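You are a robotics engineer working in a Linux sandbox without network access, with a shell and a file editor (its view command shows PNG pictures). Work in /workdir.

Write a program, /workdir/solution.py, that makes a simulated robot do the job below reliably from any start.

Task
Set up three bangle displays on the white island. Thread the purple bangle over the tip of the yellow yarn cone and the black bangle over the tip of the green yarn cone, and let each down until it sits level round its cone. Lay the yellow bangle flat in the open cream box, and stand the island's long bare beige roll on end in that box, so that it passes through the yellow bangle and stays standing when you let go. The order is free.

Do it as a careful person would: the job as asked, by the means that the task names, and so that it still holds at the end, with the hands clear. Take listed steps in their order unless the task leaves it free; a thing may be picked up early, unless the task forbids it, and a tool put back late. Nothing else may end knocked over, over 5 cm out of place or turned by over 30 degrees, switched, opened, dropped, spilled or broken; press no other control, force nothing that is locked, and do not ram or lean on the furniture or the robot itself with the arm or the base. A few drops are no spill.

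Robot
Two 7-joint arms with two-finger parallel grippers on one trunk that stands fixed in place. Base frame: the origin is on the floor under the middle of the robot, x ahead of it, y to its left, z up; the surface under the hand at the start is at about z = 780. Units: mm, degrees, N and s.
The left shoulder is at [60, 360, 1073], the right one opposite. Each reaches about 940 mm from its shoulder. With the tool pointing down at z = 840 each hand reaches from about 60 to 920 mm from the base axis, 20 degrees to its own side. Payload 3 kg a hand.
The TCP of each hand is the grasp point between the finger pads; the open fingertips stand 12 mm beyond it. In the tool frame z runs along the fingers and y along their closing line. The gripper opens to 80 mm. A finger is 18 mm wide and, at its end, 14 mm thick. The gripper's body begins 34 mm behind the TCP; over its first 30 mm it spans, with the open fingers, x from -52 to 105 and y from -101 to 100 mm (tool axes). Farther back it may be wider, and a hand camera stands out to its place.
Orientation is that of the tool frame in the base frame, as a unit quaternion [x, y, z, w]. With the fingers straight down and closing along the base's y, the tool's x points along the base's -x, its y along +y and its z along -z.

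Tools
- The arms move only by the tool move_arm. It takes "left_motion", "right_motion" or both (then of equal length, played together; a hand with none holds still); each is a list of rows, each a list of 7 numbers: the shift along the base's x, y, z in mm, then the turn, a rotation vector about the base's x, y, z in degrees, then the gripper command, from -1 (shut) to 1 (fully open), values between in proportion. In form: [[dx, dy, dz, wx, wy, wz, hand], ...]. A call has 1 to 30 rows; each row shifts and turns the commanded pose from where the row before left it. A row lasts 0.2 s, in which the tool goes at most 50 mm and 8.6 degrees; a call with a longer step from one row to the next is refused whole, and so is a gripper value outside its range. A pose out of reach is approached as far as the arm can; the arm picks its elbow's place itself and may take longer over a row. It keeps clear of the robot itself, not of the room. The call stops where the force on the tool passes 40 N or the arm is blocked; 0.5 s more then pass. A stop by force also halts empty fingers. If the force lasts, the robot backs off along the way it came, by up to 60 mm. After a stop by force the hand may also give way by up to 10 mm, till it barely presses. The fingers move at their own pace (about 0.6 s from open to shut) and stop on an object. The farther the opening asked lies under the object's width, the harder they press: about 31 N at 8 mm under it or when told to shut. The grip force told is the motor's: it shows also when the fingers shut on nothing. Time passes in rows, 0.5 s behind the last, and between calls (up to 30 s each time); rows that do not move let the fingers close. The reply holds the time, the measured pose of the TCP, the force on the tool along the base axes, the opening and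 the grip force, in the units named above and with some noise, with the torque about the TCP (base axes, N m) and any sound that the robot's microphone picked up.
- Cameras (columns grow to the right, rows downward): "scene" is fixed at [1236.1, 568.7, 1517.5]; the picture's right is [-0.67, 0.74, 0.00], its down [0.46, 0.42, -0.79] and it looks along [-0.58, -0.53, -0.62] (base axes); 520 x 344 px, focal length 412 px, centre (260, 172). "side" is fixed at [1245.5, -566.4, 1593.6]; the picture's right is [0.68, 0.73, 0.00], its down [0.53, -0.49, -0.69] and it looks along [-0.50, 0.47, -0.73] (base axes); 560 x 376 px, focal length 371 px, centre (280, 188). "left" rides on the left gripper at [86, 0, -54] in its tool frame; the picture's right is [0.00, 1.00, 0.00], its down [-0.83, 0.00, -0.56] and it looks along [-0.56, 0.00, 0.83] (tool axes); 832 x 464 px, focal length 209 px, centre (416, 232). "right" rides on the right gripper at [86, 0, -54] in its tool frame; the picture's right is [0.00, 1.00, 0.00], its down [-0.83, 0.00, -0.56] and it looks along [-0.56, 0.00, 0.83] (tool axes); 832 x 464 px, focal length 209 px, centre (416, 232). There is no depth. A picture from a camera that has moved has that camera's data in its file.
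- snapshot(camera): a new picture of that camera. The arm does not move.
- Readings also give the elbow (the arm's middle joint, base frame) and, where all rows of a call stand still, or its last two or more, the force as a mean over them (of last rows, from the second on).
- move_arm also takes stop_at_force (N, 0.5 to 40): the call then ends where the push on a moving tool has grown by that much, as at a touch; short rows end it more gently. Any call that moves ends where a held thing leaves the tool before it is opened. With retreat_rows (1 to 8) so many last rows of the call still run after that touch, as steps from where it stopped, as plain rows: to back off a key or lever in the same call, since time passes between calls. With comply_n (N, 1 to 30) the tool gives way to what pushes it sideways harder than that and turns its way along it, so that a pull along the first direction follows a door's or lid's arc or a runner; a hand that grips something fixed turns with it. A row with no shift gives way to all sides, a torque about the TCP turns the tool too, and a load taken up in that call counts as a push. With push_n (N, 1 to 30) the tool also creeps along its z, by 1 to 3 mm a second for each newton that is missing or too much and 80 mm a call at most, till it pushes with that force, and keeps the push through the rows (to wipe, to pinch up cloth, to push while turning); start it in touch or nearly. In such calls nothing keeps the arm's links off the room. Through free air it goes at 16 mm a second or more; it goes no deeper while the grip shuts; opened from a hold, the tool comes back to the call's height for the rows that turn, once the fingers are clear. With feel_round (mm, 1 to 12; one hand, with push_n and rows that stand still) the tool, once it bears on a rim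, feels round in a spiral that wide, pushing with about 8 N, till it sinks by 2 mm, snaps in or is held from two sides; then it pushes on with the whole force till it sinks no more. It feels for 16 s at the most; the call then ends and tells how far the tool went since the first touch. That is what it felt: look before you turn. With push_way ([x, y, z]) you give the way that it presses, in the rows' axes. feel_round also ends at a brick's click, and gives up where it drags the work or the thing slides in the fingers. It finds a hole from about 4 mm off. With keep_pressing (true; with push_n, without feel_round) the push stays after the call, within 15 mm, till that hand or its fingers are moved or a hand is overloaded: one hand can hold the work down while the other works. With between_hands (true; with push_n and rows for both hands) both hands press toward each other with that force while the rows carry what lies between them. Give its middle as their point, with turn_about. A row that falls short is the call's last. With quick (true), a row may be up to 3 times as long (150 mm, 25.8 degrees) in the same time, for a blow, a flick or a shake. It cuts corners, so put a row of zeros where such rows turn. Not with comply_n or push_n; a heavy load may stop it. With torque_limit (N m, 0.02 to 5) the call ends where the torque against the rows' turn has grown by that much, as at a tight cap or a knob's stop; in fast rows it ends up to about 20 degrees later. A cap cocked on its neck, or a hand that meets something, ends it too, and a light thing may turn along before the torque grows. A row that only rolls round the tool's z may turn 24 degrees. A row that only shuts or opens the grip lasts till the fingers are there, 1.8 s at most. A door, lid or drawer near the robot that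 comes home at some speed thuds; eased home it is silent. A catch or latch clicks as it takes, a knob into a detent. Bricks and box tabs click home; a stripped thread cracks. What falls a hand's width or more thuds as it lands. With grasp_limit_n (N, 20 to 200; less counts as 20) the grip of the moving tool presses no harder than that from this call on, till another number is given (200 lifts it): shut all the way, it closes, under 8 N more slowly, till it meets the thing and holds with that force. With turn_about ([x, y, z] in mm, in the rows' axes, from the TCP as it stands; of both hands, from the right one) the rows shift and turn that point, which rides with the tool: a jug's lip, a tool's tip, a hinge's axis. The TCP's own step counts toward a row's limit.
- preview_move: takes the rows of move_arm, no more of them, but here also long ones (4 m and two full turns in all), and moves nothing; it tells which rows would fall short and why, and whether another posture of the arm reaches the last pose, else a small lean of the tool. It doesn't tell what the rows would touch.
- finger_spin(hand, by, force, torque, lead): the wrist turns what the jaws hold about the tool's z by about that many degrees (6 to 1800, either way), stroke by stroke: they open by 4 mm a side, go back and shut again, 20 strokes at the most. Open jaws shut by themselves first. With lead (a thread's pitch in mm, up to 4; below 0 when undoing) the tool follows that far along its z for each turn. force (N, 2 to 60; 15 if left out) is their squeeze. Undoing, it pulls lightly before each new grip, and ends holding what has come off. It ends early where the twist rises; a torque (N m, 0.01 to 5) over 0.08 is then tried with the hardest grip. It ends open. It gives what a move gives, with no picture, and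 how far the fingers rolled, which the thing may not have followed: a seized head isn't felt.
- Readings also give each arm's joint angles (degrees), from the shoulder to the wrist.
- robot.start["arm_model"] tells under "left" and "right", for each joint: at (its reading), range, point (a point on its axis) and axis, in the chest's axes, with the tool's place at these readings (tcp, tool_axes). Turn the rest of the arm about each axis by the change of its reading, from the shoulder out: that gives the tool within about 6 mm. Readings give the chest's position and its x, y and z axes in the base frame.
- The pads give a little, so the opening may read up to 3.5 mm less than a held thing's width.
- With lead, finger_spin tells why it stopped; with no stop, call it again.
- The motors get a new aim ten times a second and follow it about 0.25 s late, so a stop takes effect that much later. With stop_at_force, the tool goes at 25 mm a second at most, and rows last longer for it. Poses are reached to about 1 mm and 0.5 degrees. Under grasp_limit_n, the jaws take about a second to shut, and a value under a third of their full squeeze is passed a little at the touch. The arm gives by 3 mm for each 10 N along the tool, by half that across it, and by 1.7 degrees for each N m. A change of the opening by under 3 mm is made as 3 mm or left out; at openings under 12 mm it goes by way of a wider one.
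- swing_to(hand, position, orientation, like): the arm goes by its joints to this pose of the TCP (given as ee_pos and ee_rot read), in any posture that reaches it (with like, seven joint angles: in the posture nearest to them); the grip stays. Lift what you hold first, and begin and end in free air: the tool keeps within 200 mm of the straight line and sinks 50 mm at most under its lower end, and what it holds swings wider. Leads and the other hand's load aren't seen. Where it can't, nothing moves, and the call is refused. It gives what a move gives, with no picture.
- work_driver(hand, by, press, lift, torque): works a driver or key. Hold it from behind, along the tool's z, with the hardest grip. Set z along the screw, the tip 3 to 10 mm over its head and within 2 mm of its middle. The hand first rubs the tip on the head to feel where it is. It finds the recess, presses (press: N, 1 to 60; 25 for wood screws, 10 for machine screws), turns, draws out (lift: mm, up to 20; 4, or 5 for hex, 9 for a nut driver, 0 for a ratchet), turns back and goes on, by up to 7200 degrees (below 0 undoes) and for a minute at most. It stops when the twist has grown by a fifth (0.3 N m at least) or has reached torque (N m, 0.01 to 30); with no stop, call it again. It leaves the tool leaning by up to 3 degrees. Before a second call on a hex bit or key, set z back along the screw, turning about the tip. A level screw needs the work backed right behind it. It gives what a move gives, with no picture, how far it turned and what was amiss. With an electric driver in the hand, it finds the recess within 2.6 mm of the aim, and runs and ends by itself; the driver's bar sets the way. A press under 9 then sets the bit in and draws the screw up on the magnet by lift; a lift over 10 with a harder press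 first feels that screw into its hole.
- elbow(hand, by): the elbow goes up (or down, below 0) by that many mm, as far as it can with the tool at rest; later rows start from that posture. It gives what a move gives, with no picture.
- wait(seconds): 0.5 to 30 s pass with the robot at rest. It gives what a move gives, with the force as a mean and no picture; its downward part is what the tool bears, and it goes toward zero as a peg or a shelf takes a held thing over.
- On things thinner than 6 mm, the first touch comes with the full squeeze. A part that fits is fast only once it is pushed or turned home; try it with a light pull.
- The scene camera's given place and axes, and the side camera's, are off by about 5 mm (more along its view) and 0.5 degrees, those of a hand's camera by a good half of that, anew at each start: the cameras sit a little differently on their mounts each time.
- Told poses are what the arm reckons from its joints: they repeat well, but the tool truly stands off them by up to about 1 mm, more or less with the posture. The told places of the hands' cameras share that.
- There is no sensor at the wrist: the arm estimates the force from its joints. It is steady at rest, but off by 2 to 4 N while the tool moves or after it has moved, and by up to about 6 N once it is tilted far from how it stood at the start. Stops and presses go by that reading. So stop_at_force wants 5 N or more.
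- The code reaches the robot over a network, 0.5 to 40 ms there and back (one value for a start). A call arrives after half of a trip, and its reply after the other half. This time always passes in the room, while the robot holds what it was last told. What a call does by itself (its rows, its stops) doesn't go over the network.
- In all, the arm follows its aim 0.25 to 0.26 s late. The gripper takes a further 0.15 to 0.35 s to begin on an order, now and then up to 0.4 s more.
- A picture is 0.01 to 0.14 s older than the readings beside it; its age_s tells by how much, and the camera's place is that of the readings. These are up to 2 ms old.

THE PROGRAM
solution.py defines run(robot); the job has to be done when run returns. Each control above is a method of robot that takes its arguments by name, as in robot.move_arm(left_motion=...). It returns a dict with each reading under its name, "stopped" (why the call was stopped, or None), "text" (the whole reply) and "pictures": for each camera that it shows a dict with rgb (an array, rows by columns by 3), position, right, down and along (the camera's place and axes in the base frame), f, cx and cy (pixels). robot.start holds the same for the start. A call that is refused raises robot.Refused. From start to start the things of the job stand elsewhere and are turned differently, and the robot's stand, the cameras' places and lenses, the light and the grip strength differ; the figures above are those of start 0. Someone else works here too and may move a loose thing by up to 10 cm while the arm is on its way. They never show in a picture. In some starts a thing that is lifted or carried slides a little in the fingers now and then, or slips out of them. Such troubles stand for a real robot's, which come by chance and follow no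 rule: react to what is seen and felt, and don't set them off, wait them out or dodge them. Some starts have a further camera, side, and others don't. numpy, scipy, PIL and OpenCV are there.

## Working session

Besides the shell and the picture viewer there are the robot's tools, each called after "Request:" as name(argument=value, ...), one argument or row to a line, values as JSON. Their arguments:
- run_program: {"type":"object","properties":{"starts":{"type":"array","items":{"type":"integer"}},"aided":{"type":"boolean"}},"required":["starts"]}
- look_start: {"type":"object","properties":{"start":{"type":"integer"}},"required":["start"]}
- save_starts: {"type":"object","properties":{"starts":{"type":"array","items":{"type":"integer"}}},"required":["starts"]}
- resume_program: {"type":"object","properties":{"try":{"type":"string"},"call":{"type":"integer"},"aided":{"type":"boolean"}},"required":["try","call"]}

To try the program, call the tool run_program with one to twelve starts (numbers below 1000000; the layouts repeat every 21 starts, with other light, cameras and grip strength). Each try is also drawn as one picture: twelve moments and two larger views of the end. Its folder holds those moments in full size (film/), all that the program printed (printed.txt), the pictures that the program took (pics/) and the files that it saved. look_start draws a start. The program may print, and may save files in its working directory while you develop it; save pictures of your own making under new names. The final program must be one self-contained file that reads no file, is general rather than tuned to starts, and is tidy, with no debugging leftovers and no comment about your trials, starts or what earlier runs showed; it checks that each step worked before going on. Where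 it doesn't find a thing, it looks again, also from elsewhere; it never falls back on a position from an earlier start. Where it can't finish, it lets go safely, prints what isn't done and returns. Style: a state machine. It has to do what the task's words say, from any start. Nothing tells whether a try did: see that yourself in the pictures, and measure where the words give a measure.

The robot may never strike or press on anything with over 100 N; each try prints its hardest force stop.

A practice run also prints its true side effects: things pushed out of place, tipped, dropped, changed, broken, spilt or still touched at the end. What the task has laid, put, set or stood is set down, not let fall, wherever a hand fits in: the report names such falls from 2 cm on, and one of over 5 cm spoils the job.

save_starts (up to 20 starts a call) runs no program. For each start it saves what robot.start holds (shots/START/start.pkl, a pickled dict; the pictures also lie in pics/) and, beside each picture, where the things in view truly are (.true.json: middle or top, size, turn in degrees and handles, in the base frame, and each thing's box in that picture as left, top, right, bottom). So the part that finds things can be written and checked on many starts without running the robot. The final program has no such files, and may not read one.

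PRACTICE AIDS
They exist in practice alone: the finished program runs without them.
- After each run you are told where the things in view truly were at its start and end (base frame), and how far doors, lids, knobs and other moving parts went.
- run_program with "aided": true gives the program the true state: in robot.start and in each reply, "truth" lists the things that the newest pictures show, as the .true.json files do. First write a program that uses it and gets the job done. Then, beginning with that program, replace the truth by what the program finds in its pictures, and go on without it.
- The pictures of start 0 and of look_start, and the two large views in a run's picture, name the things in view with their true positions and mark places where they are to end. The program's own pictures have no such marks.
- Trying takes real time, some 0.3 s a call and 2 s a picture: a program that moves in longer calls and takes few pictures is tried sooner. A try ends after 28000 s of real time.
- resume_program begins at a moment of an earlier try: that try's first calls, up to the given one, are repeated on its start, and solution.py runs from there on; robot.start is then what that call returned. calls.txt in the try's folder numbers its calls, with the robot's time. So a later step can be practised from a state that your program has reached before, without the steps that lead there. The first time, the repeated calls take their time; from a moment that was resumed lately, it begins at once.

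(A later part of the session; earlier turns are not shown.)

View /workdir/v/fit.png

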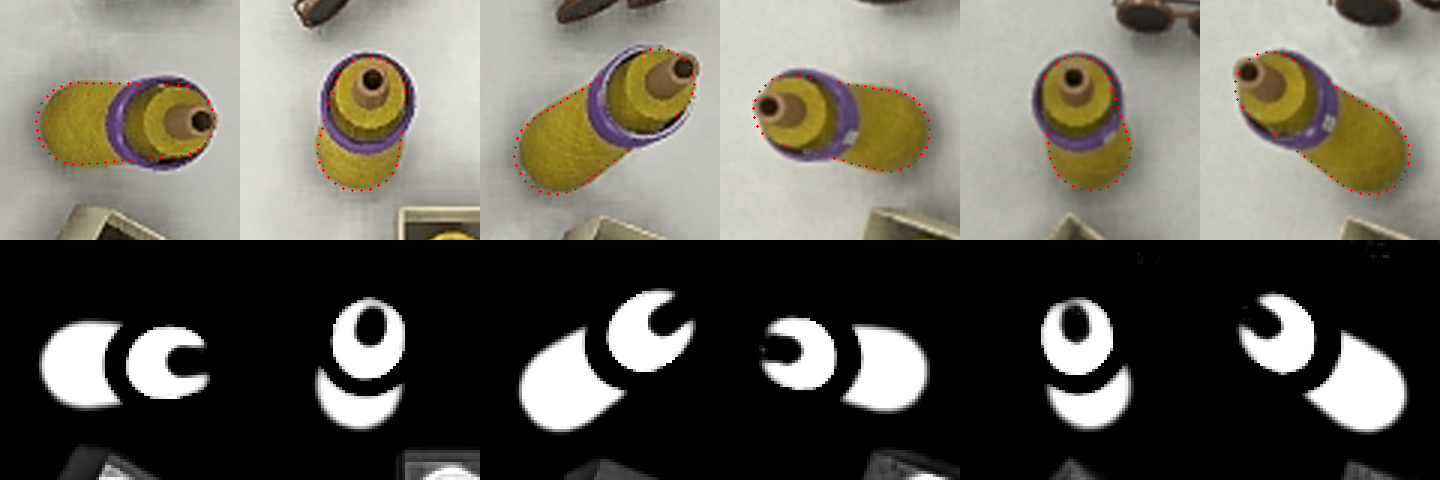

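```bash
cd /workdir && ls && wc -l src/* && cat dev/build.sh && cat src/00_head.py src/10_things.py
```

```text
dev
pics
runs
shots
solution.py
src
start0
tools_truth.py
v
  107 src/00_head.py
  106 src/10_things.py
  388 src/20_vision.py
  209 src/30_arm.py
  172 src/40_plan.py
  414 src/50_job.py
 1396 total
#!/bin/bash
cd /workdir
python3 - "$1" <<'PY'
import sys
parts=[open(f'src/{n}.py').read().strip('\n') for n in ('00_head','10_things','20_vision','30_arm','40_plan','50_job')]
s='\n\n\n'.join(parts)+'\n'
open('dev/core.py','w').write(s)
if sys.argv[1]!='final': s+=open('dev/recorder.py').read()
open('solution.py','w').write(s)
PY
python3 -c "import solution"; rm -rf __pycache__
"""Sets up three bangle displays on the island.

The things are found with the two hand cameras, by fitting their outlines to
colour edges.  Grips and paths are chosen with a model of the arms, the things
and whatever else stands on the island.  A state machine (class Job) does the
steps, checks each one, and goes back to looking when a check fails.

Units are mm, N and degrees; a pose is a 4 x 4 matrix in the base frame.
"""
import itertools
from collections import Counter, namedtuple

import cv2
import numpy as np
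from scipy import ndimage, optimize
from scipy.spatial.transform import Rotation

TABLE = 780.0
UP = np.array([0.0, 0.0, 1.0])
OPEN = 80.0


# --------------------------------------------------------------------------
# Geometry
# --------------------------------------------------------------------------

def unit(v):
    v = np.asarray(v, float)
    return v / np.maximum(np.linalg.norm(v, axis=-1, keepdims=True), 1e-9)


def heading(yaw):
    return np.array([np.cos(np.radians(yaw)), np.sin(np.radians(yaw)), 0.0])


def turn(axis, degrees):
    return Rotation.from_rotvec(unit(axis) * degrees, degrees=True).as_matrix()


def bend(start, end):
    """The least rotation that takes one direction to another."""
    return turn(np.cross(start, end), np.degrees(np.arccos(np.clip(start @ end, -1, 1))))


def pose_of(position, rotation=None):
    pose = np.eye(4)
    pose[:3, 3] = position
    if rotation is not None:
        pose[:3, :3] = rotation
    return pose


def shifted(pose, shift):
    return pose_of(pose[:3, 3] + shift, pose[:3, :3])


def to_world(pose, points):
    return points @ pose[:3, :3].T + pose[:3, 3]


def to_local(pose, points):
    return (points - pose[:3, 3]) @ pose[:3, :3]


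def tool_rotation(yaw, tilt):
    """Fingers raised by tilt from straight down towards yaw, the camera ahead of them."""
    out = heading(yaw)
    sin, cos = np.sin(np.radians(tilt)), np.cos(np.radians(tilt))
    x, z = cos * out + sin * UP, sin * out - cos * UP
    return np.column_stack([x, np.cross(z, x), z])


def lean(pose):
    """Angle between a pose's z axis and the vertical line."""
    return np.degrees(np.arccos(min(1.0, abs(pose[2, 2]))))


def apart(a, b):
    """Distance of two poses, seen from above."""
    return np.linalg.norm(a[:2, 3] - b[:2, 3])


def differ(a, b, shift, angle):
    """Whether two poses differ by more than a shift, or their z axes by more than an angle."""
    return (np.linalg.norm(a[:3, 3] - b[:3, 3]) > shift
            or abs(a[:3, 2] @ b[:3, 2]) < np.cos(np.radians(angle)))


def ramp(x, zero, one):
    return np.clip((x - zero) / (one - zero), 0, 1)


def corners(xs, ys, zs):
    return np.array(list(itertools.product(xs, ys, zs)), float)


def circle(radius, z, count=36):
    angle = np.linspace(0, 2 * np.pi, count, endpoint=False)
    return np.column_stack([radius * np.cos(angle), radius * np.sin(angle), np.full(count, z)])


def outside_by(*excess):
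    """Signed distance to a solid, from how far a point exceeds each of its bounds."""
    return (np.sqrt(sum(np.maximum(e, 0) ** 2 for e in excess))
            + np.minimum(np.maximum.reduce(excess), 0))


# --------------------------------------------------------------------------
# The things
# --------------------------------------------------------------------------

class Shape:
    """A rigid shape in its own frame.

    points span its outline, holes are the rims of a bore, and balls fill it.  veils are
    colours that may lie over it.  distance is signed; bulk is the same with hollows
    filled.  turns and sight_height tell in which yaws and at which height to search for it.
    """

    holes = veils = ()
    turns = (0,)

    @property
    def size(self):
        return np.linalg.norm(self.points, axis=1).max() + 5

    def resting(self, x, y, yaw=0.0):
        return pose_of([x, y, TABLE], turn(UP, yaw))

    def bulk(self, points):
        return self.distance(points)


class Bangle(Shape):
    RADIUS, BORE, HALF = 38.0, 31.5, 8.0
    points = np.vstack([circle(r, z) for r, z in ((36.8, -8), (37.8, -2), (37.8, 2), (36.8, 8))])
    holes = (circle(BORE, -7), circle(BORE, 7))
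    balls = np.column_stack([circle(33, 0, 20), np.full(20, 9.0)])
    sight_height = HALF

    def resting(self, x, y, yaw=0.0):
        return pose_of([x, y, TABLE + self.HALF])

    def distance(self, p):
        rho = np.hypot(p[..., 0], p[..., 1])
        return outside_by(np.maximum(rho - self.RADIUS, self.BORE - rho),
                          np.abs(p[..., 2]) - self.HALF)


class Cone(Shape):
    FOOT, SHOULDER, YARN, TIP, HEIGHT = 39.0, 27.5, 116.0, 13.0, 135.0
    SEAT = 96.0                 # height of the middle of a bangle that sits on it
    points = np.vstack([circle(FOOT, 2), circle(SHOULDER, YARN)])
    size = HEIGHT
    veils = ("purple", "black")
    sight_height = 60.0

    def distance(self, p):
        rho, z = np.hypot(p[..., 0], p[..., 1]), p[..., 2]
        radius = np.interp(z, [0, self.YARN], [self.FOOT, self.SHOULDER])
        return np.minimum(outside_by(rho - radius, z - self.YARN),
                          outside_by(rho - self.TIP, z - self.HEIGHT))


class Box(Shape):
    HALF, HEIGHT, WALL = 55.0, 45.0, 4.0
    points = corners((-HALF, HALF), (-HALF, HALF), (0, HEIGHT))
    turns = range(0, 90, 10)
    sight_height = 2.0

    def bulk(self, p):
        return outside_by(np.abs(p[..., 0]) - self.HALF, np.abs(p[..., 1]) - self.HALF,
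                          p[..., 2] - self.HEIGHT)

    def distance(self, p):
        inner = self.HALF - self.WALL
        cavity = np.minimum(inner - np.abs(p[..., :2]).max(-1), p[..., 2] - self.WALL)
        return np.maximum(self.bulk(p), cavity)


class Roll(Shape):
    RADIUS, HALF = 21.0, 135.0
    points = np.vstack([circle(21.0, z) for z in np.linspace(-HALF, HALF, 10)])
    balls = np.array([[0, 0, z, 23] for z in np.linspace(-120, 120, 13)])
    turns = range(0, 180, 6)
    sight_height = RADIUS

    def resting(self, x, y, yaw=0.0):
        return pose_of([x, y, TABLE + self.RADIUS], turn(UP, yaw) @ turn([0, 1, 0], 90))

    def distance(self, p):
        return outside_by(np.hypot(p[..., 0], p[..., 1]) - self.RADIUS,
                          np.abs(p[..., 2]) - self.HALF)


class Thing:
    def __init__(self, colour, kind, shape):
        self.name = f"{colour} {kind}"
        self.colour = colour
        self.shape = shape
        self.pose = None

    @property
    def place(self):
        return self.pose[:3, 3]

    def distance(self, points):
        return self.shape.distance(to_local(self.pose, points))

    def bulk(self, points):
        return self.shape.bulk(to_local(self.pose, points))
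```

```bash
cd /workdir && cat src/20_vision.py
```

```text
# --------------------------------------------------------------------------
# Seeing
# --------------------------------------------------------------------------

PAD_MIDDLES = np.array([[3.0, -43.95, 0.0], [3.0, 43.95, 0.0]])   # open pads, tool frame
FREE = np.eye(6)                        # freedoms of a fit: rows of (shift, turn)
SLIDE = FREE[[0, 1, 5]]

Fit = namedtuple("Fit", "pose support seen")


def colour_cast(pictures):
    """The tint of a camera, from the bright and unclipped parts of its pictures."""
    pixels = np.vstack([p["rgb"][::4, ::4].reshape(-1, 3) for p in pictures]).astype(float)
    pixels = pixels[pixels.max(1) < 250]
    pixels = pixels[pixels.mean(1) > np.median(pixels.mean(1))]
    return np.median(pixels / pixels.mean(1, keepdims=True), 0)


def colour_maps(rgb, cast):
    """For each colour, how much of it (0 to 1) every pixel shows."""
    image = rgb / cast
    image = (image / np.percentile(image[::4, ::4].mean(2), 80)).astype(np.float32)
    hue, sat, val = cv2.split(cv2.cvtColor(cv2.GaussianBlur(image, (0, 0), 0.6), cv2.COLOR_RGB2HSV))

    def near(middle, full, none):
        return ramp(np.abs((hue - middle + 180) % 360 - 180), none, full)

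    return {
        "yellow": near(48, 8, 16) * ramp(sat, 0.12, 0.65),
        "purple": near(267, 22, 40) * ramp(sat, 0.04, 0.42),
        "green": near(92, 22, 36) * ramp(sat, 0.08, 0.55),
        "brown": near(20, 10, 18) * ramp(sat, 0.05, 0.45),
        "black": ramp(val, 0.7, 0.25) * ramp(sat * val, 0.13, 0.07),
        "cream": near(42, 14, 26) * ramp(sat, 0.04, 0.2) * ramp(sat, 0.55, 0.36),
        "bare": ramp(sat, 0.13, 0.09) * ramp(val, 0.38, 0.46),
        "light": val,
    }


def gripper_parts(opening):
    """Convex pieces of the gripper that its own camera sees, as points in the tool frame."""
    parts = [corners((-21, 20), (-104, 104), (-36, -100))]
    for side in (-1, 1):
        def block(half, near, far, z):
            return corners((-half, half), side * (opening / 2 + np.array([near, far])), (z,))
        parts += [np.vstack([block(9, 0, 15, 13), block(9.5, 0, 16, -5)]),
                  np.vstack([block(9.5, 8, 16, -5), block(11, 18, 28, -24)]),
                  np.vstack([block(11, 14, 28, -20), block(11, 10, 28, -42)])]
    return parts


def camera_pose(picture):
    return pose_of(picture["position"], np.column_stack([picture[k] for k in ("right", "down", "along")]))


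class View:
    """A picture with its camera's pose.  Where it shows the robot, it is not clear."""

    def __init__(self, picture, cast, camera, balls, solids=()):
        self.camera = camera
        self.focal = picture["f"]
        self.middle = np.array([picture["cx"], picture["cy"]]) - 0.5
        self.maps = colour_maps(picture["rgb"], cast)
        cubes = [ball[:3] + 0.9 * ball[3] * corners(*[(-1, 1)] * 3) for ball in balls]
        self.clear = 1 - self.cover([*solids, *cubes], 2).astype(np.float32)
        self.clear[[0, 1, -2, -1]] = self.clear[:, [0, 1, -2, -1]] = 0

    def project(self, points):
        local = to_local(self.camera, points)
        depth = np.maximum(local[..., 2], 1e-3)
        return self.middle + self.focal * local[..., :2] / depth[..., None], depth

    @staticmethod
    def sample(image, pixels):
        return ndimage.map_coordinates(image, [pixels[..., 1], pixels[..., 0]], order=1)

    def cover(self, solids, grow):
        """Mask of the convex solids, each given by its points."""
        mask = np.zeros(self.maps["light"].shape, np.uint8)
        for points in solids:
            pixels, depth = self.project(points)
            if (depth > 8).sum() > 2:
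                cv2.fillConvexPoly(mask, cv2.convexHull(pixels[depth > 8].round().astype(np.int32)), 1)
        return cv2.dilate(mask, np.ones((2 * grow + 1, 2 * grow + 1), np.uint8))


def camera_mount(pictures, cast, told):
    """A hand camera's pose in the tool frame, from where the open pads lie in its pictures."""
    light = np.max([colour_maps(p["rgb"], cast)["light"] for p in pictures], 0)
    dark = cv2.morphologyEx((light < 0.45).astype(np.uint8), cv2.MORPH_OPEN, np.ones((5, 5), np.uint8))
    _, _, stats, middles = cv2.connectedComponentsWithStats(dark)
    middles = middles[1:][stats[1:, cv2.CC_STAT_AREA] > 600]
    focal, middle = pictures[0]["f"], np.array([pictures[0]["cx"], pictures[0]["cy"]]) - 0.5

    def mount(x):
        return told @ pose_of(x[:3], Rotation.from_rotvec(x[3:], degrees=True).as_matrix())

    def pixels(x):
        pads = to_local(mount(x), PAD_MIDDLES)
        return middle + focal * pads[:, :2] / pads[:, 2:]

    gaps = np.linalg.norm(pixels(np.zeros(6))[:, None] - middles, axis=2)
    if not len(middles) or gaps.min(1).max() > 35:
        return told
    found, spread = middles[gaps.argmin(1)], np.array([2, 2, 4, 0.3, 0.3, 0.3])
    return mount(optimize.least_squares(
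        lambda x: np.r_[(pixels(x) - found).ravel() / 0.4, x / spread], np.zeros(6)).x)


def hull_samples(view, points):
    """Points along the outline of a convex solid, and its outward normals in the picture."""
    pixels, depth = view.project(points)
    points, pixels = points[depth > 8], pixels[depth > 8]
    if len(points) < 3:
        return np.zeros((0, 3)), np.zeros((0, 2))
    start = cv2.convexHull(pixels.astype(np.float32), returnPoints=False)[:, 0]
    end = np.roll(start, -1)
    along = pixels[end] - pixels[start]
    run = np.r_[0, np.cumsum(np.minimum(np.linalg.norm(along, axis=1), 300))]
    marks = np.linspace(0, run[-1], int(np.clip(run[-1] / 3, 24, 160)), endpoint=False)
    edge = np.searchsorted(run, marks, "right") - 1
    share = ((marks - run[edge]) / np.maximum(np.diff(run)[edge], 1e-6))[:, None]
    return (points[start][edge] * (1 - share) + points[end][edge] * share,
            unit(along[edge][:, ::-1] * [1, -1]))


def outline(view, shape, pose, others):
    """The part of a shape's outline that the view can show.

    A bore counts only from afar: from near by, its glossy wall mirrors what lies behind it.
    """
    eye = view.camera[:3, 3]
    points, normals = hull_samples(view, to_world(pose, shape.points))
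    for rim in shape.holes if np.linalg.norm(eye - pose[:3, 3]) > 220 else ():
        edge, inward = hull_samples(view, to_world(pose, rim))
        rays = edge[:, None] + unit(eye - edge)[:, None] * np.arange(-40, 41, 2)[:, None]
        through = shape.distance(to_local(pose, rays)).min(1, initial=0) > -1
        points, normals = np.vstack([points, edge[through]]), np.vstack([normals, -inward[through]])
    pixels = view.project(points)[0]
    keep = view.sample(view.clear, pixels) > 0.99
    for colour in shape.veils:
        keep &= view.sample(view.maps[colour], pixels + normals) < 0.5
    length = np.linalg.norm(eye - points, axis=1, keepdims=True)
    way = (eye - points) / length
    for other in others:
        size = other.shape.size
        nearest = np.sum((other.place - points) * way, 1, keepdims=True)
        if np.linalg.norm(points + nearest * way - other.place, axis=1).min(initial=size) < size:
            steps = np.clip(nearest + np.linspace(-size, size, 48), 3, length)
            keep &= other.distance(points[:, None] + way[:, None] * steps[..., None]).min(1) > 0.7
    return points[keep], normals[keep]


def find_edges(view, colour, pixels, normals, reach):
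    """Offset along each normal of the place where the colour ends, and that edge's strength."""
    steps = np.arange(-np.ceil(reach) - 2, np.ceil(reach) + 2.1, 0.5)
    lines = pixels[:, None] + steps[:, None] * normals[:, None]
    profile = view.sample(view.maps[colour], lines)
    fall = ndimage.correlate1d(profile, np.array([1, 2, 2, 1, 0, -1, -2, -2, -1]) / 6, axis=1)
    fall *= ndimage.minimum_filter1d(view.sample(view.clear, lines), 5, axis=1) > 0.99
    best = (fall * np.exp(-0.5 * (steps / reach) ** 2))[:, 4:-4].argmax(1) + 4
    before, peak, after = (fall[np.arange(len(best)), best + k] for k in (-1, 0, 1))
    fine = np.clip(0.5 * (after - before) / np.maximum(2 * peak - before - after, 1e-6), -1, 1)
    return steps[best] + 0.5 * fine, peak


def fit(thing, pose, freedom, views, others, reach=10.0):
    """Moves a pose within its freedom till the thing's outline lies on its colour's edges."""
    scale = np.array([1, 1, 1, 0.02, 0.02, 0.02])
    freedom = freedom * scale
    for span in np.r_[reach, np.geomspace(reach, 1.5, 6), 0]:
        rows, misses, weights, hits = [], [], [], []
        for view in views:
            points, normals = outline(view, thing.shape, pose, others)
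            if len(points) < 6:
                continue
            pixels, depth = view.project(points)
            per_mm = view.focal / np.median(depth)
            width = 1.5 + max(span, 1.5) * per_mm
            miss, strength = find_edges(view, thing.colour, pixels, normals, width)
            slope = np.column_stack([view.focal * normals,
                                     -np.sum(normals * (pixels - view.middle), 1)])
            slope = slope / depth[:, None] @ view.camera[:3, :3].T
            rows.append(np.hstack([slope, np.cross(points - pose[:3, 3], slope)]) @ freedom.T)
            misses.append(miss)
            stretch = 1 + np.sum((pixels - view.middle) ** 2, 1) / view.focal ** 2
            weights.append(ramp(strength, 0.1, 0.3) / (stretch + (miss / (0.4 * width)) ** 2) ** 2)
            hits.append((strength > 0.16) & (np.abs(miss) < stretch + 1.2 * per_mm))
        if not rows:
            return Fit(pose, 0.0, 0)
        if span:
            rows, weights = np.vstack(rows), np.concatenate(weights)
            step = np.linalg.solve(rows.T * weights @ rows + 0.3 * np.eye(len(freedom)),
                                   rows.T * weights @ np.concatenate(misses)) @ freedom
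            pose = pose_of(pose[:3, 3] + step[:3],
                           Rotation.from_rotvec(step[3:]).as_matrix() @ pose[:3, :3])
    hits = np.concatenate(hits)
    return Fit(pose, hits.mean(), len(hits))


def held_fit(thing, pose, tool, views, others):
    """Fits a thing that is held.  It can slide between the pads and turn about their line."""
    slides = np.hstack([tool[:3, :3].T, np.zeros((3, 3))])
    if isinstance(thing.shape, Roll):
        return fit(thing, pose, np.vstack([slides[[0, 2]], np.r_[0, 0, 0, tool[:3, 1]]]), views, others, 18)
    free = fit(thing, pose, FREE, views, others, 10)
    if differ(free.pose, pose, np.inf, 3):
        return free
    return fit(thing, pose_of(free.pose[:3, 3], pose[:3, :3]), slides, views, others, 3)


def proposals(thing, views, count, raised=0.0):
    """The most likely resting poses of a thing, from a top view of its colour."""
    cell, shape = 4.0, thing.shape
    grid = np.stack(np.meshgrid(np.arange(330, 1120, cell), np.arange(-780, 720, cell),
                                TABLE + shape.sight_height + raised, indexing="ij"), -1)[:, :, 0]
    total, weight = 0, 1e-3
    for view in views:
        pixels, depth = view.project(grid)
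        shown = view.sample(view.clear, pixels) / np.maximum(depth / 300, 0.5)
        total, weight = total + shown * view.sample(view.maps[thing.colour], pixels), weight + shown
    top = (total / weight).astype(np.float32)
    span = np.arange(-160, 161, cell)
    patch = np.stack(np.meshgrid(span, span, TABLE + shape.sight_height, indexing="ij"), -1)[:, :, 0]
    scores = []
    for yaw in shape.turns:
        gap = shape.distance(to_local(shape.resting(0, 0, yaw), patch))
        inside, around = gap < 0, (gap > 8) & (gap < 22)
        scores.append(cv2.filter2D(top, -1, inside / inside.sum() - around / around.sum()))
    score, turns = np.max(scores, 0), np.argmax(scores, 0)
    peaks = np.argwhere((score == ndimage.maximum_filter(score, 13)) & (score > 0.1))
    peaks = sorted(map(tuple, peaks), key=lambda peak: -score[peak])[:count]
    return [shifted(shape.resting(*grid[peak][:2], shape.turns[turns[peak]]), raised * UP)
            for peak in peaks]


class Clutter:
    """The space that other things may fill: what no view shows to be empty."""

    CELL, TALL = 10.0, 170.0
    LOW = np.array([480.0, -850.0, TABLE + 8])
    SIZE = (72, 160, 45)

    def __init__(self, views, far_views, things):
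        cells = self.LOW + self.CELL * np.moveaxis(np.indices(self.SIZE), 0, -1)
        empty, filled = np.zeros(self.SIZE, bool), np.zeros(self.SIZE, int)
        for view in views + far_views:
            known = view.cover([to_world(t.pose, t.shape.points * 1.08) for t in things], 3)
            doubt = np.ones((7, 7) if view in far_views else (3, 3), np.uint8)
            bare = cv2.erode((view.maps["bare"] > 0.5).astype(np.uint8), doubt)
            verdict = (view.clear * np.where(bare, 1, 2 - 2 * known)).astype(np.uint8)
            column, row = np.moveaxis(view.project(cells)[0].round().clip(0, 9999).astype(int), -1, 0)
            seen = verdict[row.clip(0, len(verdict) - 1), column.clip(0, verdict.shape[1] - 1)]
            empty |= seen == 1
            filled += seen == 2
        solid = (filled >= 2) & ~empty
        for thing in things:
            solid[solid] = thing.bulk(cells[solid]) > 12
        self.solid = self.supported(solid)
        self.field = self.CELL * (ndimage.distance_transform_edt(~self.solid) - 0.5
                                  - ndimage.distance_transform_edt(self.solid))

    def supported(self, solid):
        """Keeps what stands on the island.

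        Bright metal passes for empty, so tall things are taken to go on upwards, and
        loose parts above them count too.
        """
        labels, _ = ndimage.label(solid, np.ones((3, 3, 3)))
        standing = solid & np.isin(labels, labels[3:, :, 0])
        high = standing & (np.arange(self.SIZE[2]) * self.CELL > self.TALL)
        footprint = (standing & np.isin(labels, labels[high])).any(2)
        above = ndimage.binary_dilation(footprint, iterations=2)[..., None]
        return standing | (solid & above) | np.logical_or.accumulate(high, axis=2)

    def bulk(self, points):
        index = (points - self.LOW) / self.CELL
        inside = np.clip(index, 0, np.array(self.SIZE) - 1)
        gap = ndimage.map_coordinates(self.field, np.moveaxis(inside, -1, 0), order=1)
        beyond = self.CELL * np.linalg.norm(index - inside, axis=-1)
        return np.where(beyond > 0, np.hypot(np.maximum(gap, 0), beyond), gap)


class Scene:
    """Where the things are, as far as the pictures have shown."""

    SURE, ENOUGH = 0.56, 24     # share and number of outline points that make a find

    def __init__(self):
        self.cones = [Thing(colour, "cone", Cone()) for colour in ("yellow", "green")]
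        self.box = Thing("cream", "box", Box())
        self.roll = Thing("cream", "roll", Roll())
        self.bangles = [Thing(colour, "bangle", Bangle())
                        for colour in ("purple", "black", "yellow", "brown")]
        self.things = [*self.cones, self.box, self.roll, *self.bangles]
        self.clutter = None

    def known(self, but=None):
        return [thing for thing in self.things if thing.pose is not None and thing is not but]

    def usual_poses(self, thing, views):
        """Poses in which a thing may rest: on the island, in the box or on a cone."""
        poses = proposals(thing, views, 4)
        if self.box.pose is not None and thing is not self.box and thing not in self.cones:
            poses.append(pose_of(self.box.place + (Box.WALL + thing.shape.HALF) * UP))
        if thing in self.bangles:
            poses += [shifted(cone.pose, Cone.SEAT * UP) for cone in self.cones if cone.pose is not None]
        return poses

    def odd_poses(self, thing, views):
        """Poses from which to look for a bangle or the roll that leans on something."""
        if thing is self.roll:
            return [pose @ pose_of(0, turn([0, 1, 0], slope))
                    for pose in proposals(thing, views, 2, 25) for slope in (-14, 0, 14)]
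        seeds = [(pose[:3, 3], slope) for raised, slope in ((16, 25), (28, 50), (31, 90))
                 for pose in proposals(thing, views, 2, raised)]
        seeds += [(cone.place + Cone.YARN * UP, 35) for cone in self.cones if cone.pose is not None]
        return [pose_of(place, turn(heading(yaw), slope))
                for place, slope in seeds for yaw in range(0, 360, 60)]

    def sound(self, thing, found, solids):
        """Whether a fit is well supported and does not lie within the solids or the island."""
        points = to_world(found.pose, thing.shape.points)
        return (found.support > self.SURE and found.seen >= self.ENOUGH and points[:, 2].min() > TABLE - 8
                and all(solid.distance(points).min() > -9 and solid.distance(found.pose[:3, 3] + 9 * UP) > -9
                        or self.threaded(thing, found.pose, solid) for solid in solids))

    def threaded(self, thing, pose, solid):
        return thing in self.bangles and pose[2, 3] > TABLE + 75 * (solid in self.cones)

    def refine(self, thing, pose, views, others, reach):
        """Fits a pose as it rests; a loose thing also in all ways, if that explains the views better."""
        found = fit(thing, pose, SLIDE, views, others, reach)
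        if thing is self.roll or thing in self.bangles:
            free = fit(thing, found.pose, FREE, views, others, 8)
            if free.support > found.support + 0.12 and differ(free.pose, found.pose, 6, 5):
                return free
        return found

    def search(self, thing, views, others, within=np.inf):
        """The best fit of a thing, no farther than within from where it was, or None."""
        def best(poses, freedom):
            if thing.pose is not None:
                poses = [pose for pose in poses if apart(pose, thing.pose) < within]
            finds = [fit(thing, pose, freedom, views, others, 14) for pose in poses]
            finds = [self.refine(thing, found.pose, views, others, 6) for found in finds if found.support > 0.3]
            return max((found for found in finds if self.sound(thing, found, others)),
                       key=lambda found: found.support * found.seen ** 0.2, default=None)

        found = best(self.usual_poses(thing, views), SLIDE)
        if not found and (thing is self.roll or thing in self.bangles):
            found = best(self.odd_poses(thing, views), FREE)
        return found

    def track(self, thing, views, within=170):
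        """Looks for a thing where it was, then around there.  Returns its pose, or None."""
        others = self.known(but=thing)
        found = thing.pose is not None and self.refine(thing, thing.pose, views, others, 10)
        if not (found and self.sound(thing, found, [])):
            found = self.search(thing, views, others, within)
        return found.pose if found else None

    def survey(self, views, far_views):
        """Finds everything.  What is missed gets a second look, once the rest is known."""
        for thing in self.things:
            thing.pose = self.track(thing, views, np.inf)
        for thing in self.things:
            if thing.pose is None:
                thing.pose = self.track(thing, views)
        self.clutter = Clutter(views, far_views, self.known())

    def notice_moves(self, views, but):
        """Follows things that have plainly moved, and tells whether there were any."""
        moved = False
        for thing in self.known():
            others = self.known(but=thing)
            still = thing in but or fit(thing, thing.pose, SLIDE, views, others)
            if thing in but or still.seen < 2 * self.ENOUGH or still.support > 0.4:
                continue
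            finds = [fit(thing, pose, SLIDE, views, others, 14) for pose in proposals(thing, views, 3)
                     if 15 < apart(pose, thing.pose) < 170]
            for found in finds:
                if found.support > 0.7 and self.sound(thing, found, others):
                    thing.pose, moved = found.pose, True
        return moved
```

```bash
cd /workdir && cat src/30_arm.py src/40_plan.py
```

```text
# --------------------------------------------------------------------------
# The arms
# --------------------------------------------------------------------------

class Setback(Exception):
    """A step did not go as planned."""


def balls_at(xs, ys, zs, radius):
    middles = corners(xs, ys, zs)
    return np.column_stack([middles, np.full(len(middles), radius)])


def hand_balls(opening):
    """Balls (x, y, z, radius) in the tool frame that fill the fingers, the hand and its camera."""
    fingers = [balls_at((-3.5, 3.5), (-opening / 2 - out, opening / 2 + out), (z,), 7.5)
               for out, z in ((7, 5.5), (7, -2), (13, -11), (19, -20), (19, -29))]
    return np.vstack(fingers + [
        balls_at((-11, 11), np.linspace(-95, 95, 20), (-43,), 9),
        balls_at((0,), np.linspace(-82, 82, 9), (-58, -84), 23),
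        balls_at((-42,), (-7, 7), (-55, -70), 12),
        balls_at((95,), (0,), (-65,), 23),
        balls_at((45, 65), (0,), (-83,), 12),
        balls_at((0,), (-62, 62), (-130,), 34),
        balls_at((0,), (0,), (-125, -165, -205, -225), 52)])


def placed(poses, balls):
    """The balls as they stand for each of the poses."""
    middles = balls[:, :3] @ np.swapaxes(poses[..., :3, :3], -1, -2) + poses[..., None, :3, 3]
    return np.concatenate([middles, np.broadcast_to(balls[:, 3:], middles[..., :1].shape)], -1)


class Chain:
    """Kinematics of one arm, for many postures (rows of joint angles) at once."""

    STRAIGHT_ELBOW = 30.0
    # Balls of the wrist and forearm: along the sixth axis, towards the elbow, radius.
    FOREARM = np.array([[0, 0, 66], [72, 0, 64], [75, 60, 58], [55, 130, 58],
                        [20, 200, 66], [0, 280, 70], [0, 380, 90]], float)

    def __init__(self, model, chest):
        self.rest = np.array(model["at"])
        self.low, self.high = np.array(model["range"], float).T
        self.low[3] = max(self.low[3], self.STRAIGHT_ELBOW)
        self.points = to_world(chest, np.array(model["point"]))
        self.axes = unit(model["axis"]) @ chest[:3, :3].T
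        tool = Rotation.from_matrix(np.transpose(model["tool_axes"])).as_matrix()
        self.tool = chest @ pose_of(model["tcp"], tool)

    def forward(self, joints):
        """Tool poses, and a point on each joint's axis with that axis."""
        angles = np.radians(joints - self.rest)[:, :, None, None]
        rotation, shift = np.tile(np.eye(3), (len(joints), 1, 1)), 0
        points, axes = [], []
        for j, (point, axis) in enumerate(zip(self.points, self.axes)):
            points.append(rotation @ point + shift)
            axes.append(rotation @ axis)
            cross = np.cross(np.eye(3), axis)
            rotation = rotation @ (np.eye(3) + np.sin(angles[:, j]) * cross
                                   + (1 - np.cos(angles[:, j])) * (cross @ cross))
            shift = points[-1] - rotation @ point
        poses = np.tile(np.eye(4), (len(joints), 1, 1))
        poses[:, :3, :3], poses[:, :3, 3] = rotation, shift
        return poses @ self.tool, np.stack(points, 1), np.stack(axes, 1)

    def solve(self, targets, joints, rounds, settle=0):
        """Postures near the given ones that reach the targets, and whether they do.

        In the first settle rounds the joints also move away from their limits.
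        """
        middle, half = (self.low + self.high) / 2, (self.high - self.low) / 2
        for count in range(rounds):
            poses, points, axes = self.forward(joints)
            twist = Rotation.from_matrix(targets[..., :3, :3] @ np.swapaxes(poses[:, :3, :3], 1, 2))
            error = np.hstack([targets[..., :3, 3] - poses[:, :3, 3], 200 * twist.as_rotvec()])
            across = np.concatenate([np.cross(axes, poses[:, None, :3, 3] - points), 200 * axes], 2)
            jacobian = np.swapaxes(across, 1, 2)
            wish = -0.3 * ((joints - middle) / half) ** 5
            wish[:, 2] -= 0.15 * np.radians(joints[:, 2])
            wish = wish[..., None] * (count < settle)
            step = wish + across @ np.linalg.solve(jacobian @ across + 100 * np.eye(6),
                                                   error[..., None] - jacobian @ wish)
            step = np.degrees(step[..., 0])
            step *= 25 / np.maximum(25, np.abs(step).max(1, keepdims=True))
            joints = np.clip(joints + step, self.low + 3, self.high - 3)
        return joints, np.linalg.norm(error, axis=1) < 1.0

    def margin(self, joints):
        return np.minimum(joints - self.low, self.high - joints).min(-1)

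    def balls(self, joints, carried):
        """Balls that fill the arm in each posture, after those that its tool carries."""
        poses, points, axes = self.forward(joints)
        wrist, back = points[:, 5, None], unit(points[:, 3] - points[:, 5])[:, None]
        middles = wrist + self.FOREARM[:, :1] * axes[:, 5, None] + self.FOREARM[:, 1:2] * back
        radii = np.broadcast_to(self.FOREARM[:, 2:], middles[..., :1].shape)
        return np.concatenate([placed(poses, carried), np.concatenate([middles, radii], 2)], 1)


class Arm:
    """One arm's moves.  Both arms share the dictionary of the newest readings."""

    def __init__(self, robot, side, readings):
        self.robot, self.side, self.readings = robot, side, readings
        self.sign = 1 if side == "left" else -1
        chest = pose_of(readings["chest position"], np.transpose(readings["chest axes"]))
        self.chain = Chain(readings["arm_model"][side], chest)
        self.asked = OPEN
        self.load = self.grip = self.in_hand = None
        self.cast = self.mount = None

    @property
    def pose(self):
        return pose_of(self.readings[self.side + "_ee_pos"],
                       Rotation.from_quat(self.readings[self.side + "_ee_rot"]).as_matrix())

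    @property
    def joints(self):
        return np.array(self.readings[self.side + "_joint angles"])

    @property
    def opening(self):
        return self.readings[self.side + "_gripper_width"]

    def carried(self):
        """Balls of the hand and of what it holds, in the tool frame."""
        balls = hand_balls(self.opening)
        if self.load:
            balls = np.vstack([placed(self.in_hand, self.load.shape.balls), balls])
        return balls

    def balls(self):
        return self.chain.balls(self.joints[None], hand_balls(self.opening))[0]

    def call(self, control, **arguments):
        """Runs a control and tells whether it ran to its end."""
        try:
            reply = getattr(self.robot, control)(**arguments)
        except self.robot.Refused as refusal:
            raise Setback(f"the {self.side} arm refused a move: {refusal}") from None
        self.readings.update(reply)
        return not reply["stopped"]

    def rows(self, step, count, **options):
        row = [*map(float, step), self.asked / (OPEN / 2) - 1]
        return self.call("move_arm", **{self.side + "_motion": [row] * count}, **options)

    def rest(self):
        self.call("wait", seconds=0.5)

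    def shoot(self):
        """A picture of the hand's camera, with the tool's pose and the opening."""
        self.rest()
        return self.robot.snapshot(camera=self.side)["pictures"][self.side], self.pose, self.opening

    def calibrate(self, shots):
        """Finds the camera's tint and mounting from shots with open fingers."""
        pictures = [picture for picture, _, _ in shots]
        self.cast = colour_cast(pictures)
        told = np.linalg.inv(shots[-1][1]) @ camera_pose(pictures[-1])
        self.mount = camera_mount(pictures, self.cast, told)

    def view(self, shot, other_balls):
        picture, tool, opening = shot
        parts = [to_world(tool, part) for part in gripper_parts(opening)]
        return View(picture, self.cast, tool @ self.mount, other_balls, parts)

    def set_opening(self, opening):
        if opening != self.asked or abs(opening - self.opening) > 4:
            self.asked = opening
            self.rows(np.zeros(6), 3)

    def check_hold(self):
        if self.load and not self.grip.holds(self.opening):
            raise Setback(f"the {self.load.name} is not in the {self.side} hand")

    def slide(self, target, pace=20.0, force=None):
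        """Straight move, of pace mm a row at the most; tells whether nothing stopped it."""
        shift = target[:3, 3] - self.pose[:3, 3]
        twist = Rotation.from_matrix(target[:3, :3] @ self.pose[:3, :3].T).as_rotvec(degrees=True)
        count = int(np.clip(max(np.linalg.norm(shift) / pace, np.linalg.norm(twist) / 3) + 1, 1, 30))
        options = {"stop_at_force": force} if force else {}
        free = self.rows(np.r_[shift, twist] / count, count, **options)
        self.check_hold()
        return free

    def move(self, target, pace=20.0, force=None):
        """Straight move that has to arrive.  A first light stop may be noise, so it goes on once."""
        if not self.slide(target, pace, force) and force:
            self.slide(target, pace, force + 3)
        if np.linalg.norm(target[:3, 3] - self.pose[:3, 3]) > 4:
            raise Setback(f"the {self.side} hand stopped short of its aim")

    def swing(self, path, target):
        """Follows the postures of a path in short legs, and ends at the target pose."""
        stops = [q for a, b in zip(path, path[1:])
                 for q in np.linspace(a, b, int(np.abs(b - a).max() / 60) + 2)[1:]]
        poses = self.chain.forward(np.array(stops))[0]
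        poses[-1] = target
        for joints, pose in zip(stops, poses):
            free = self.call("swing_to", hand=self.side, position=pose[:3, 3].tolist(),
                             orientation=Rotation.from_matrix(pose[:3, :3]).as_quat().tolist(),
                             like=joints.tolist())
            self.check_hold()
            if not free:
                raise Setback(f"the {self.side} arm was stopped on its way")


# --------------------------------------------------------------------------
# Planning
# --------------------------------------------------------------------------

class Grip(namedtuple("Grip", "in_hand before hold after widths come go cost")):
    """A way to hold a thing.

    in_hand: the thing's pose in the tool frame; before, hold, after: the openings asked
    in turn; widths: what the opening reads while the thing is held; come, go: where
    (tool frame) the fingers come down beside the thing, and where they leave it to.
    """

    def holds(self, opening):
        return self.widths[0] < opening < self.widths[1]


def outside_grip(tilt):
    """Across a bangle, which leaves its bore free.  The fingers slide in from the side."""
    tool = pose_of([-4, 0, 8.8], tool_rotation(0, tilt))
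    back = -tool[0, :3]
    return Grip(np.linalg.inv(tool), OPEN, 0.0, OPEN, (55, 79), 26 * back, 36 * back, abs(tilt - 38) / 40)


def inside_grip(tilt):
    """Fingers spread in a bangle's bore, which lets it down between close walls."""
    tool = pose_of([-tilt / 10, 0, 8.5 + tilt / 12], tool_rotation(0, tilt))
    return Grip(np.linalg.inv(tool), 14.0, 48.0, 14.0, (22, 42), 0 * UP, 0 * UP, abs(tilt) / 40)


def roll_grip(above_middle, camera_up, opening):
    """Across the roll, between its middle and the end that will be on top."""
    tool = pose_of([-1, 0, above_middle], tool_rotation(0, 90) @ turn(UP, 0 if camera_up else 180))
    cost = abs(above_middle - 30) / 100 + 0.2 * (opening < 70) + 0.3 * (not camera_up)
    return Grip(np.linalg.inv(tool), opening, 0.0, OPEN, (32, 50), 0 * UP, -80 * UP, cost)


OUTSIDE_GRIPS = [outside_grip(tilt) for tilt in (24, 36, 46)]
INSIDE_GRIPS = [inside_grip(tilt) for tilt in (0, 12, 22, 32)]
ROLL_GRIPS = [roll_grip(*choice) for choice in itertools.product((5, 30, 60), (True, False), (74, 56))]

# A route is a row of tool poses, which the arm enters at the first and then follows in
# straight moves.  An option adds the postures along it and its cost.
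Option = namedtuple("Option", "cost route joints")
WORK = 4                        # index of the pose at which the fingers close or open


def pick_route(tool, grip):
    beside = shifted(tool, tool[:3, :3] @ grip.come)
    return ([shifted(beside, height * UP) for height in (120, 80, 40, 0)]
            + [shifted(tool, height * UP) for height in (0, 55, 110)])


def place_route(tool, grip, hover):
    beside = shifted(tool, tool[:3, :3] @ grip.go)
    return ([shifted(tool, height * UP) for height in np.linspace(hover, 0, WORK + 1)]
            + [shifted(beside, height * UP) for height in (0, 50, 100)])


def spun(pose, step):
    """A round thing's pose, turned about its own axis in steps."""
    return [pose @ pose_of(0, turn(UP, angle)) for angle in range(0, 360, step)]


def flipped(pose):
    return pose @ pose_of(0, turn([1, 0, 0], 180))


def follow(before, now):
    """The least motion that takes a round thing from one pose to another."""
    axis = now[:3, 2] * np.sign(now[:3, 2] @ before[:3, 2])
    rotation = bend(before[:3, 2], axis)
    return pose_of(now[:3, 3] - rotation @ before[:3, 3], rotation)


class Planner:
    """Finds postures and paths of one arm that keep clear of everything else."""

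    TRUNK, TRUNK_TOP = 190.0, 1150.0        # the robot's stand reaches to this x and z
    ROOMY = 30.0

    def __init__(self, arm, things, clutter, other_balls, random):
        self.arm, self.chain, self.random = arm, arm.chain, random
        self.things, self.clutter = things, clutter
        self.other_balls = other_balls[other_balls[:, 3] > 20] + [0, 0, 0, 12]

    def gaps(self, balls, entered=None):
        """For each obstacle, its gap to the nearest of the balls; entered counts as hollow."""
        middles, radii = balls[..., :3], balls[..., 3]
        fields = [t.distance(middles) if t is entered else t.bulk(middles) for t in self.things]
        if self.clutter:
            fields.append(self.clutter.bulk(middles) + 4)
        gaps = [(field - radii).min(-1) for field in fields]
        gaps.append((middles[..., 2] - TABLE - radii).min(-1) * 3 + 6)
        gaps.append(outside_by(middles[..., 0] - radii - self.TRUNK,
                               middles[..., 2] - radii - self.TRUNK_TOP).min(-1))
        near = balls[..., radii.reshape(-1, radii.shape[-1])[0] > 20, :]
        between = np.linalg.norm(near[..., None, :3] - self.other_balls[:, :3], axis=-1)
        gaps.append((between - near[..., 3:] - self.other_balls[:, 3]).min((-1, -2)) / 2)
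        return np.stack(gaps, -1)

    def crowding(self, gaps):
        """Cost of the gaps along each route; infinite where something is touched."""
        gaps = gaps.min(1)
        return np.where(gaps.min(1) > 0.5, 3 * (ramp(gaps, self.ROOMY, 0) ** 2).sum(1), np.inf)

    def options(self, routes, opening, entered=None, extra=0.0):
        """The ways to follow the routes, the cheapest first."""
        if not routes:
            return []
        routes, hand = np.array(routes), hand_balls(opening)
        extra = extra + np.zeros(len(routes))
        able = np.isfinite(self.crowding(self.gaps(placed(routes, hand), entered)) + extra)
        able &= np.linalg.norm(routes[..., :3, 3] - self.chain.points[0], axis=2).max(1) < 1050
        which = np.repeat(np.flatnonzero(able), 12)
        if not len(which):
            return []
        joints = np.tile([0.0, 35.0, 0.0, 95.0, 0.0, 0.0, 0.0], (len(which), 1))
        joints[:, 2] = self.random.uniform(-25, 25, len(which))
        joints[:, 4:] = self.random.uniform(self.chain.low[4:], self.chain.high[4:], (len(which), 3))
        lowest = routes[0, :, 2, 3].argmin()
        joints, reached = self.chain.solve(routes[which, lowest], joints, 40, settle=30)
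        which, postures = which[reached], {lowest: joints[reached]}
        if not len(which):
            return []
        reached = True
        for k in [*range(lowest - 1, -1, -1), *range(lowest + 1, routes.shape[1])]:
            postures[k], there = self.chain.solve(routes[which, k], postures[k + np.sign(lowest - k)], 8)
            reached = reached & there
        joints = np.stack([postures[k] for k in sorted(postures)], 1)
        balls = self.chain.balls(joints.reshape(-1, 7), hand).reshape(*joints.shape[:2], -1, 4)
        margin = self.chain.margin(joints).min(1)
        cost = (extra[which] + self.crowding(self.gaps(balls, entered))
                + 3 * ramp(margin, 24, 4) ** 2
                + np.abs(joints[:, :, 2]).max(1) / 90
                + np.ptp(joints, axis=1).max(1) / 90
                + np.abs(joints[:, 0] - self.arm.joints).sum(1) / 900)
        good = reached & (margin > 5) & np.isfinite(cost)
        return sorted((Option(cost[i], routes[which[i]], joints[i]) for i in np.flatnonzero(good)),
                      key=lambda option: option.cost)

    def path(self, goal):
        """Postures from the present one to the goal, with clear joint moves between them, or None."""
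        start, carried = self.arm.joints, self.arm.carried()

        def slack(path):
            joints = np.vstack([np.linspace(a, b, int(np.abs(b - a).max() / 3) + 2)
                                for a, b in zip(path, path[1:])])
            gaps = self.gaps(self.chain.balls(joints, carried)).min(1)
            wanted = np.minimum(gaps[0] + 0.5 * np.abs(joints - start).max(1),
                                gaps[-1] + 0.5 * np.abs(joints - goal).max(1))
            return (gaps - np.minimum(wanted, self.ROOMY)).min(), gaps.min() - min(gaps[0], gaps[-1], 8)

        lift = np.array([0, -1, 0, 0.4, 0, 0, 0])
        rises = [[]] + [[amount * lift] for amount in (7, 15, 26)]
        paths = [[start, *(start + up for up in first), *(goal + up for up in last), goal]
                 for first, last in itertools.product(rises, repeat=2)]
        for _ in range(60):
            aside = self.random.normal(8 * lift, [12, 8, 12, 12, 25, 20, 25], (2, 7))
            paths.append([start, start + 0.2 * (goal - start) + aside[0],
                          goal + 0.2 * (start - goal) + aside[1], goal])
        paths = [path for path in paths if all(self.chain.margin(q) > 5 for q in path[1:-1])]
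        paths.sort(key=lambda p: (np.abs(np.diff(p, axis=0)) @ [3, 3, 2, 2, 1, 1, 0.5]).sum())
        tight = []
        for path in paths:
            roomy, safe = slack(path)
            if roomy > -3:
                return path
            if safe > -2:
                tight.append((roomy, path))
        return max(tight, key=lambda found: found[0])[1] if tight else None
```

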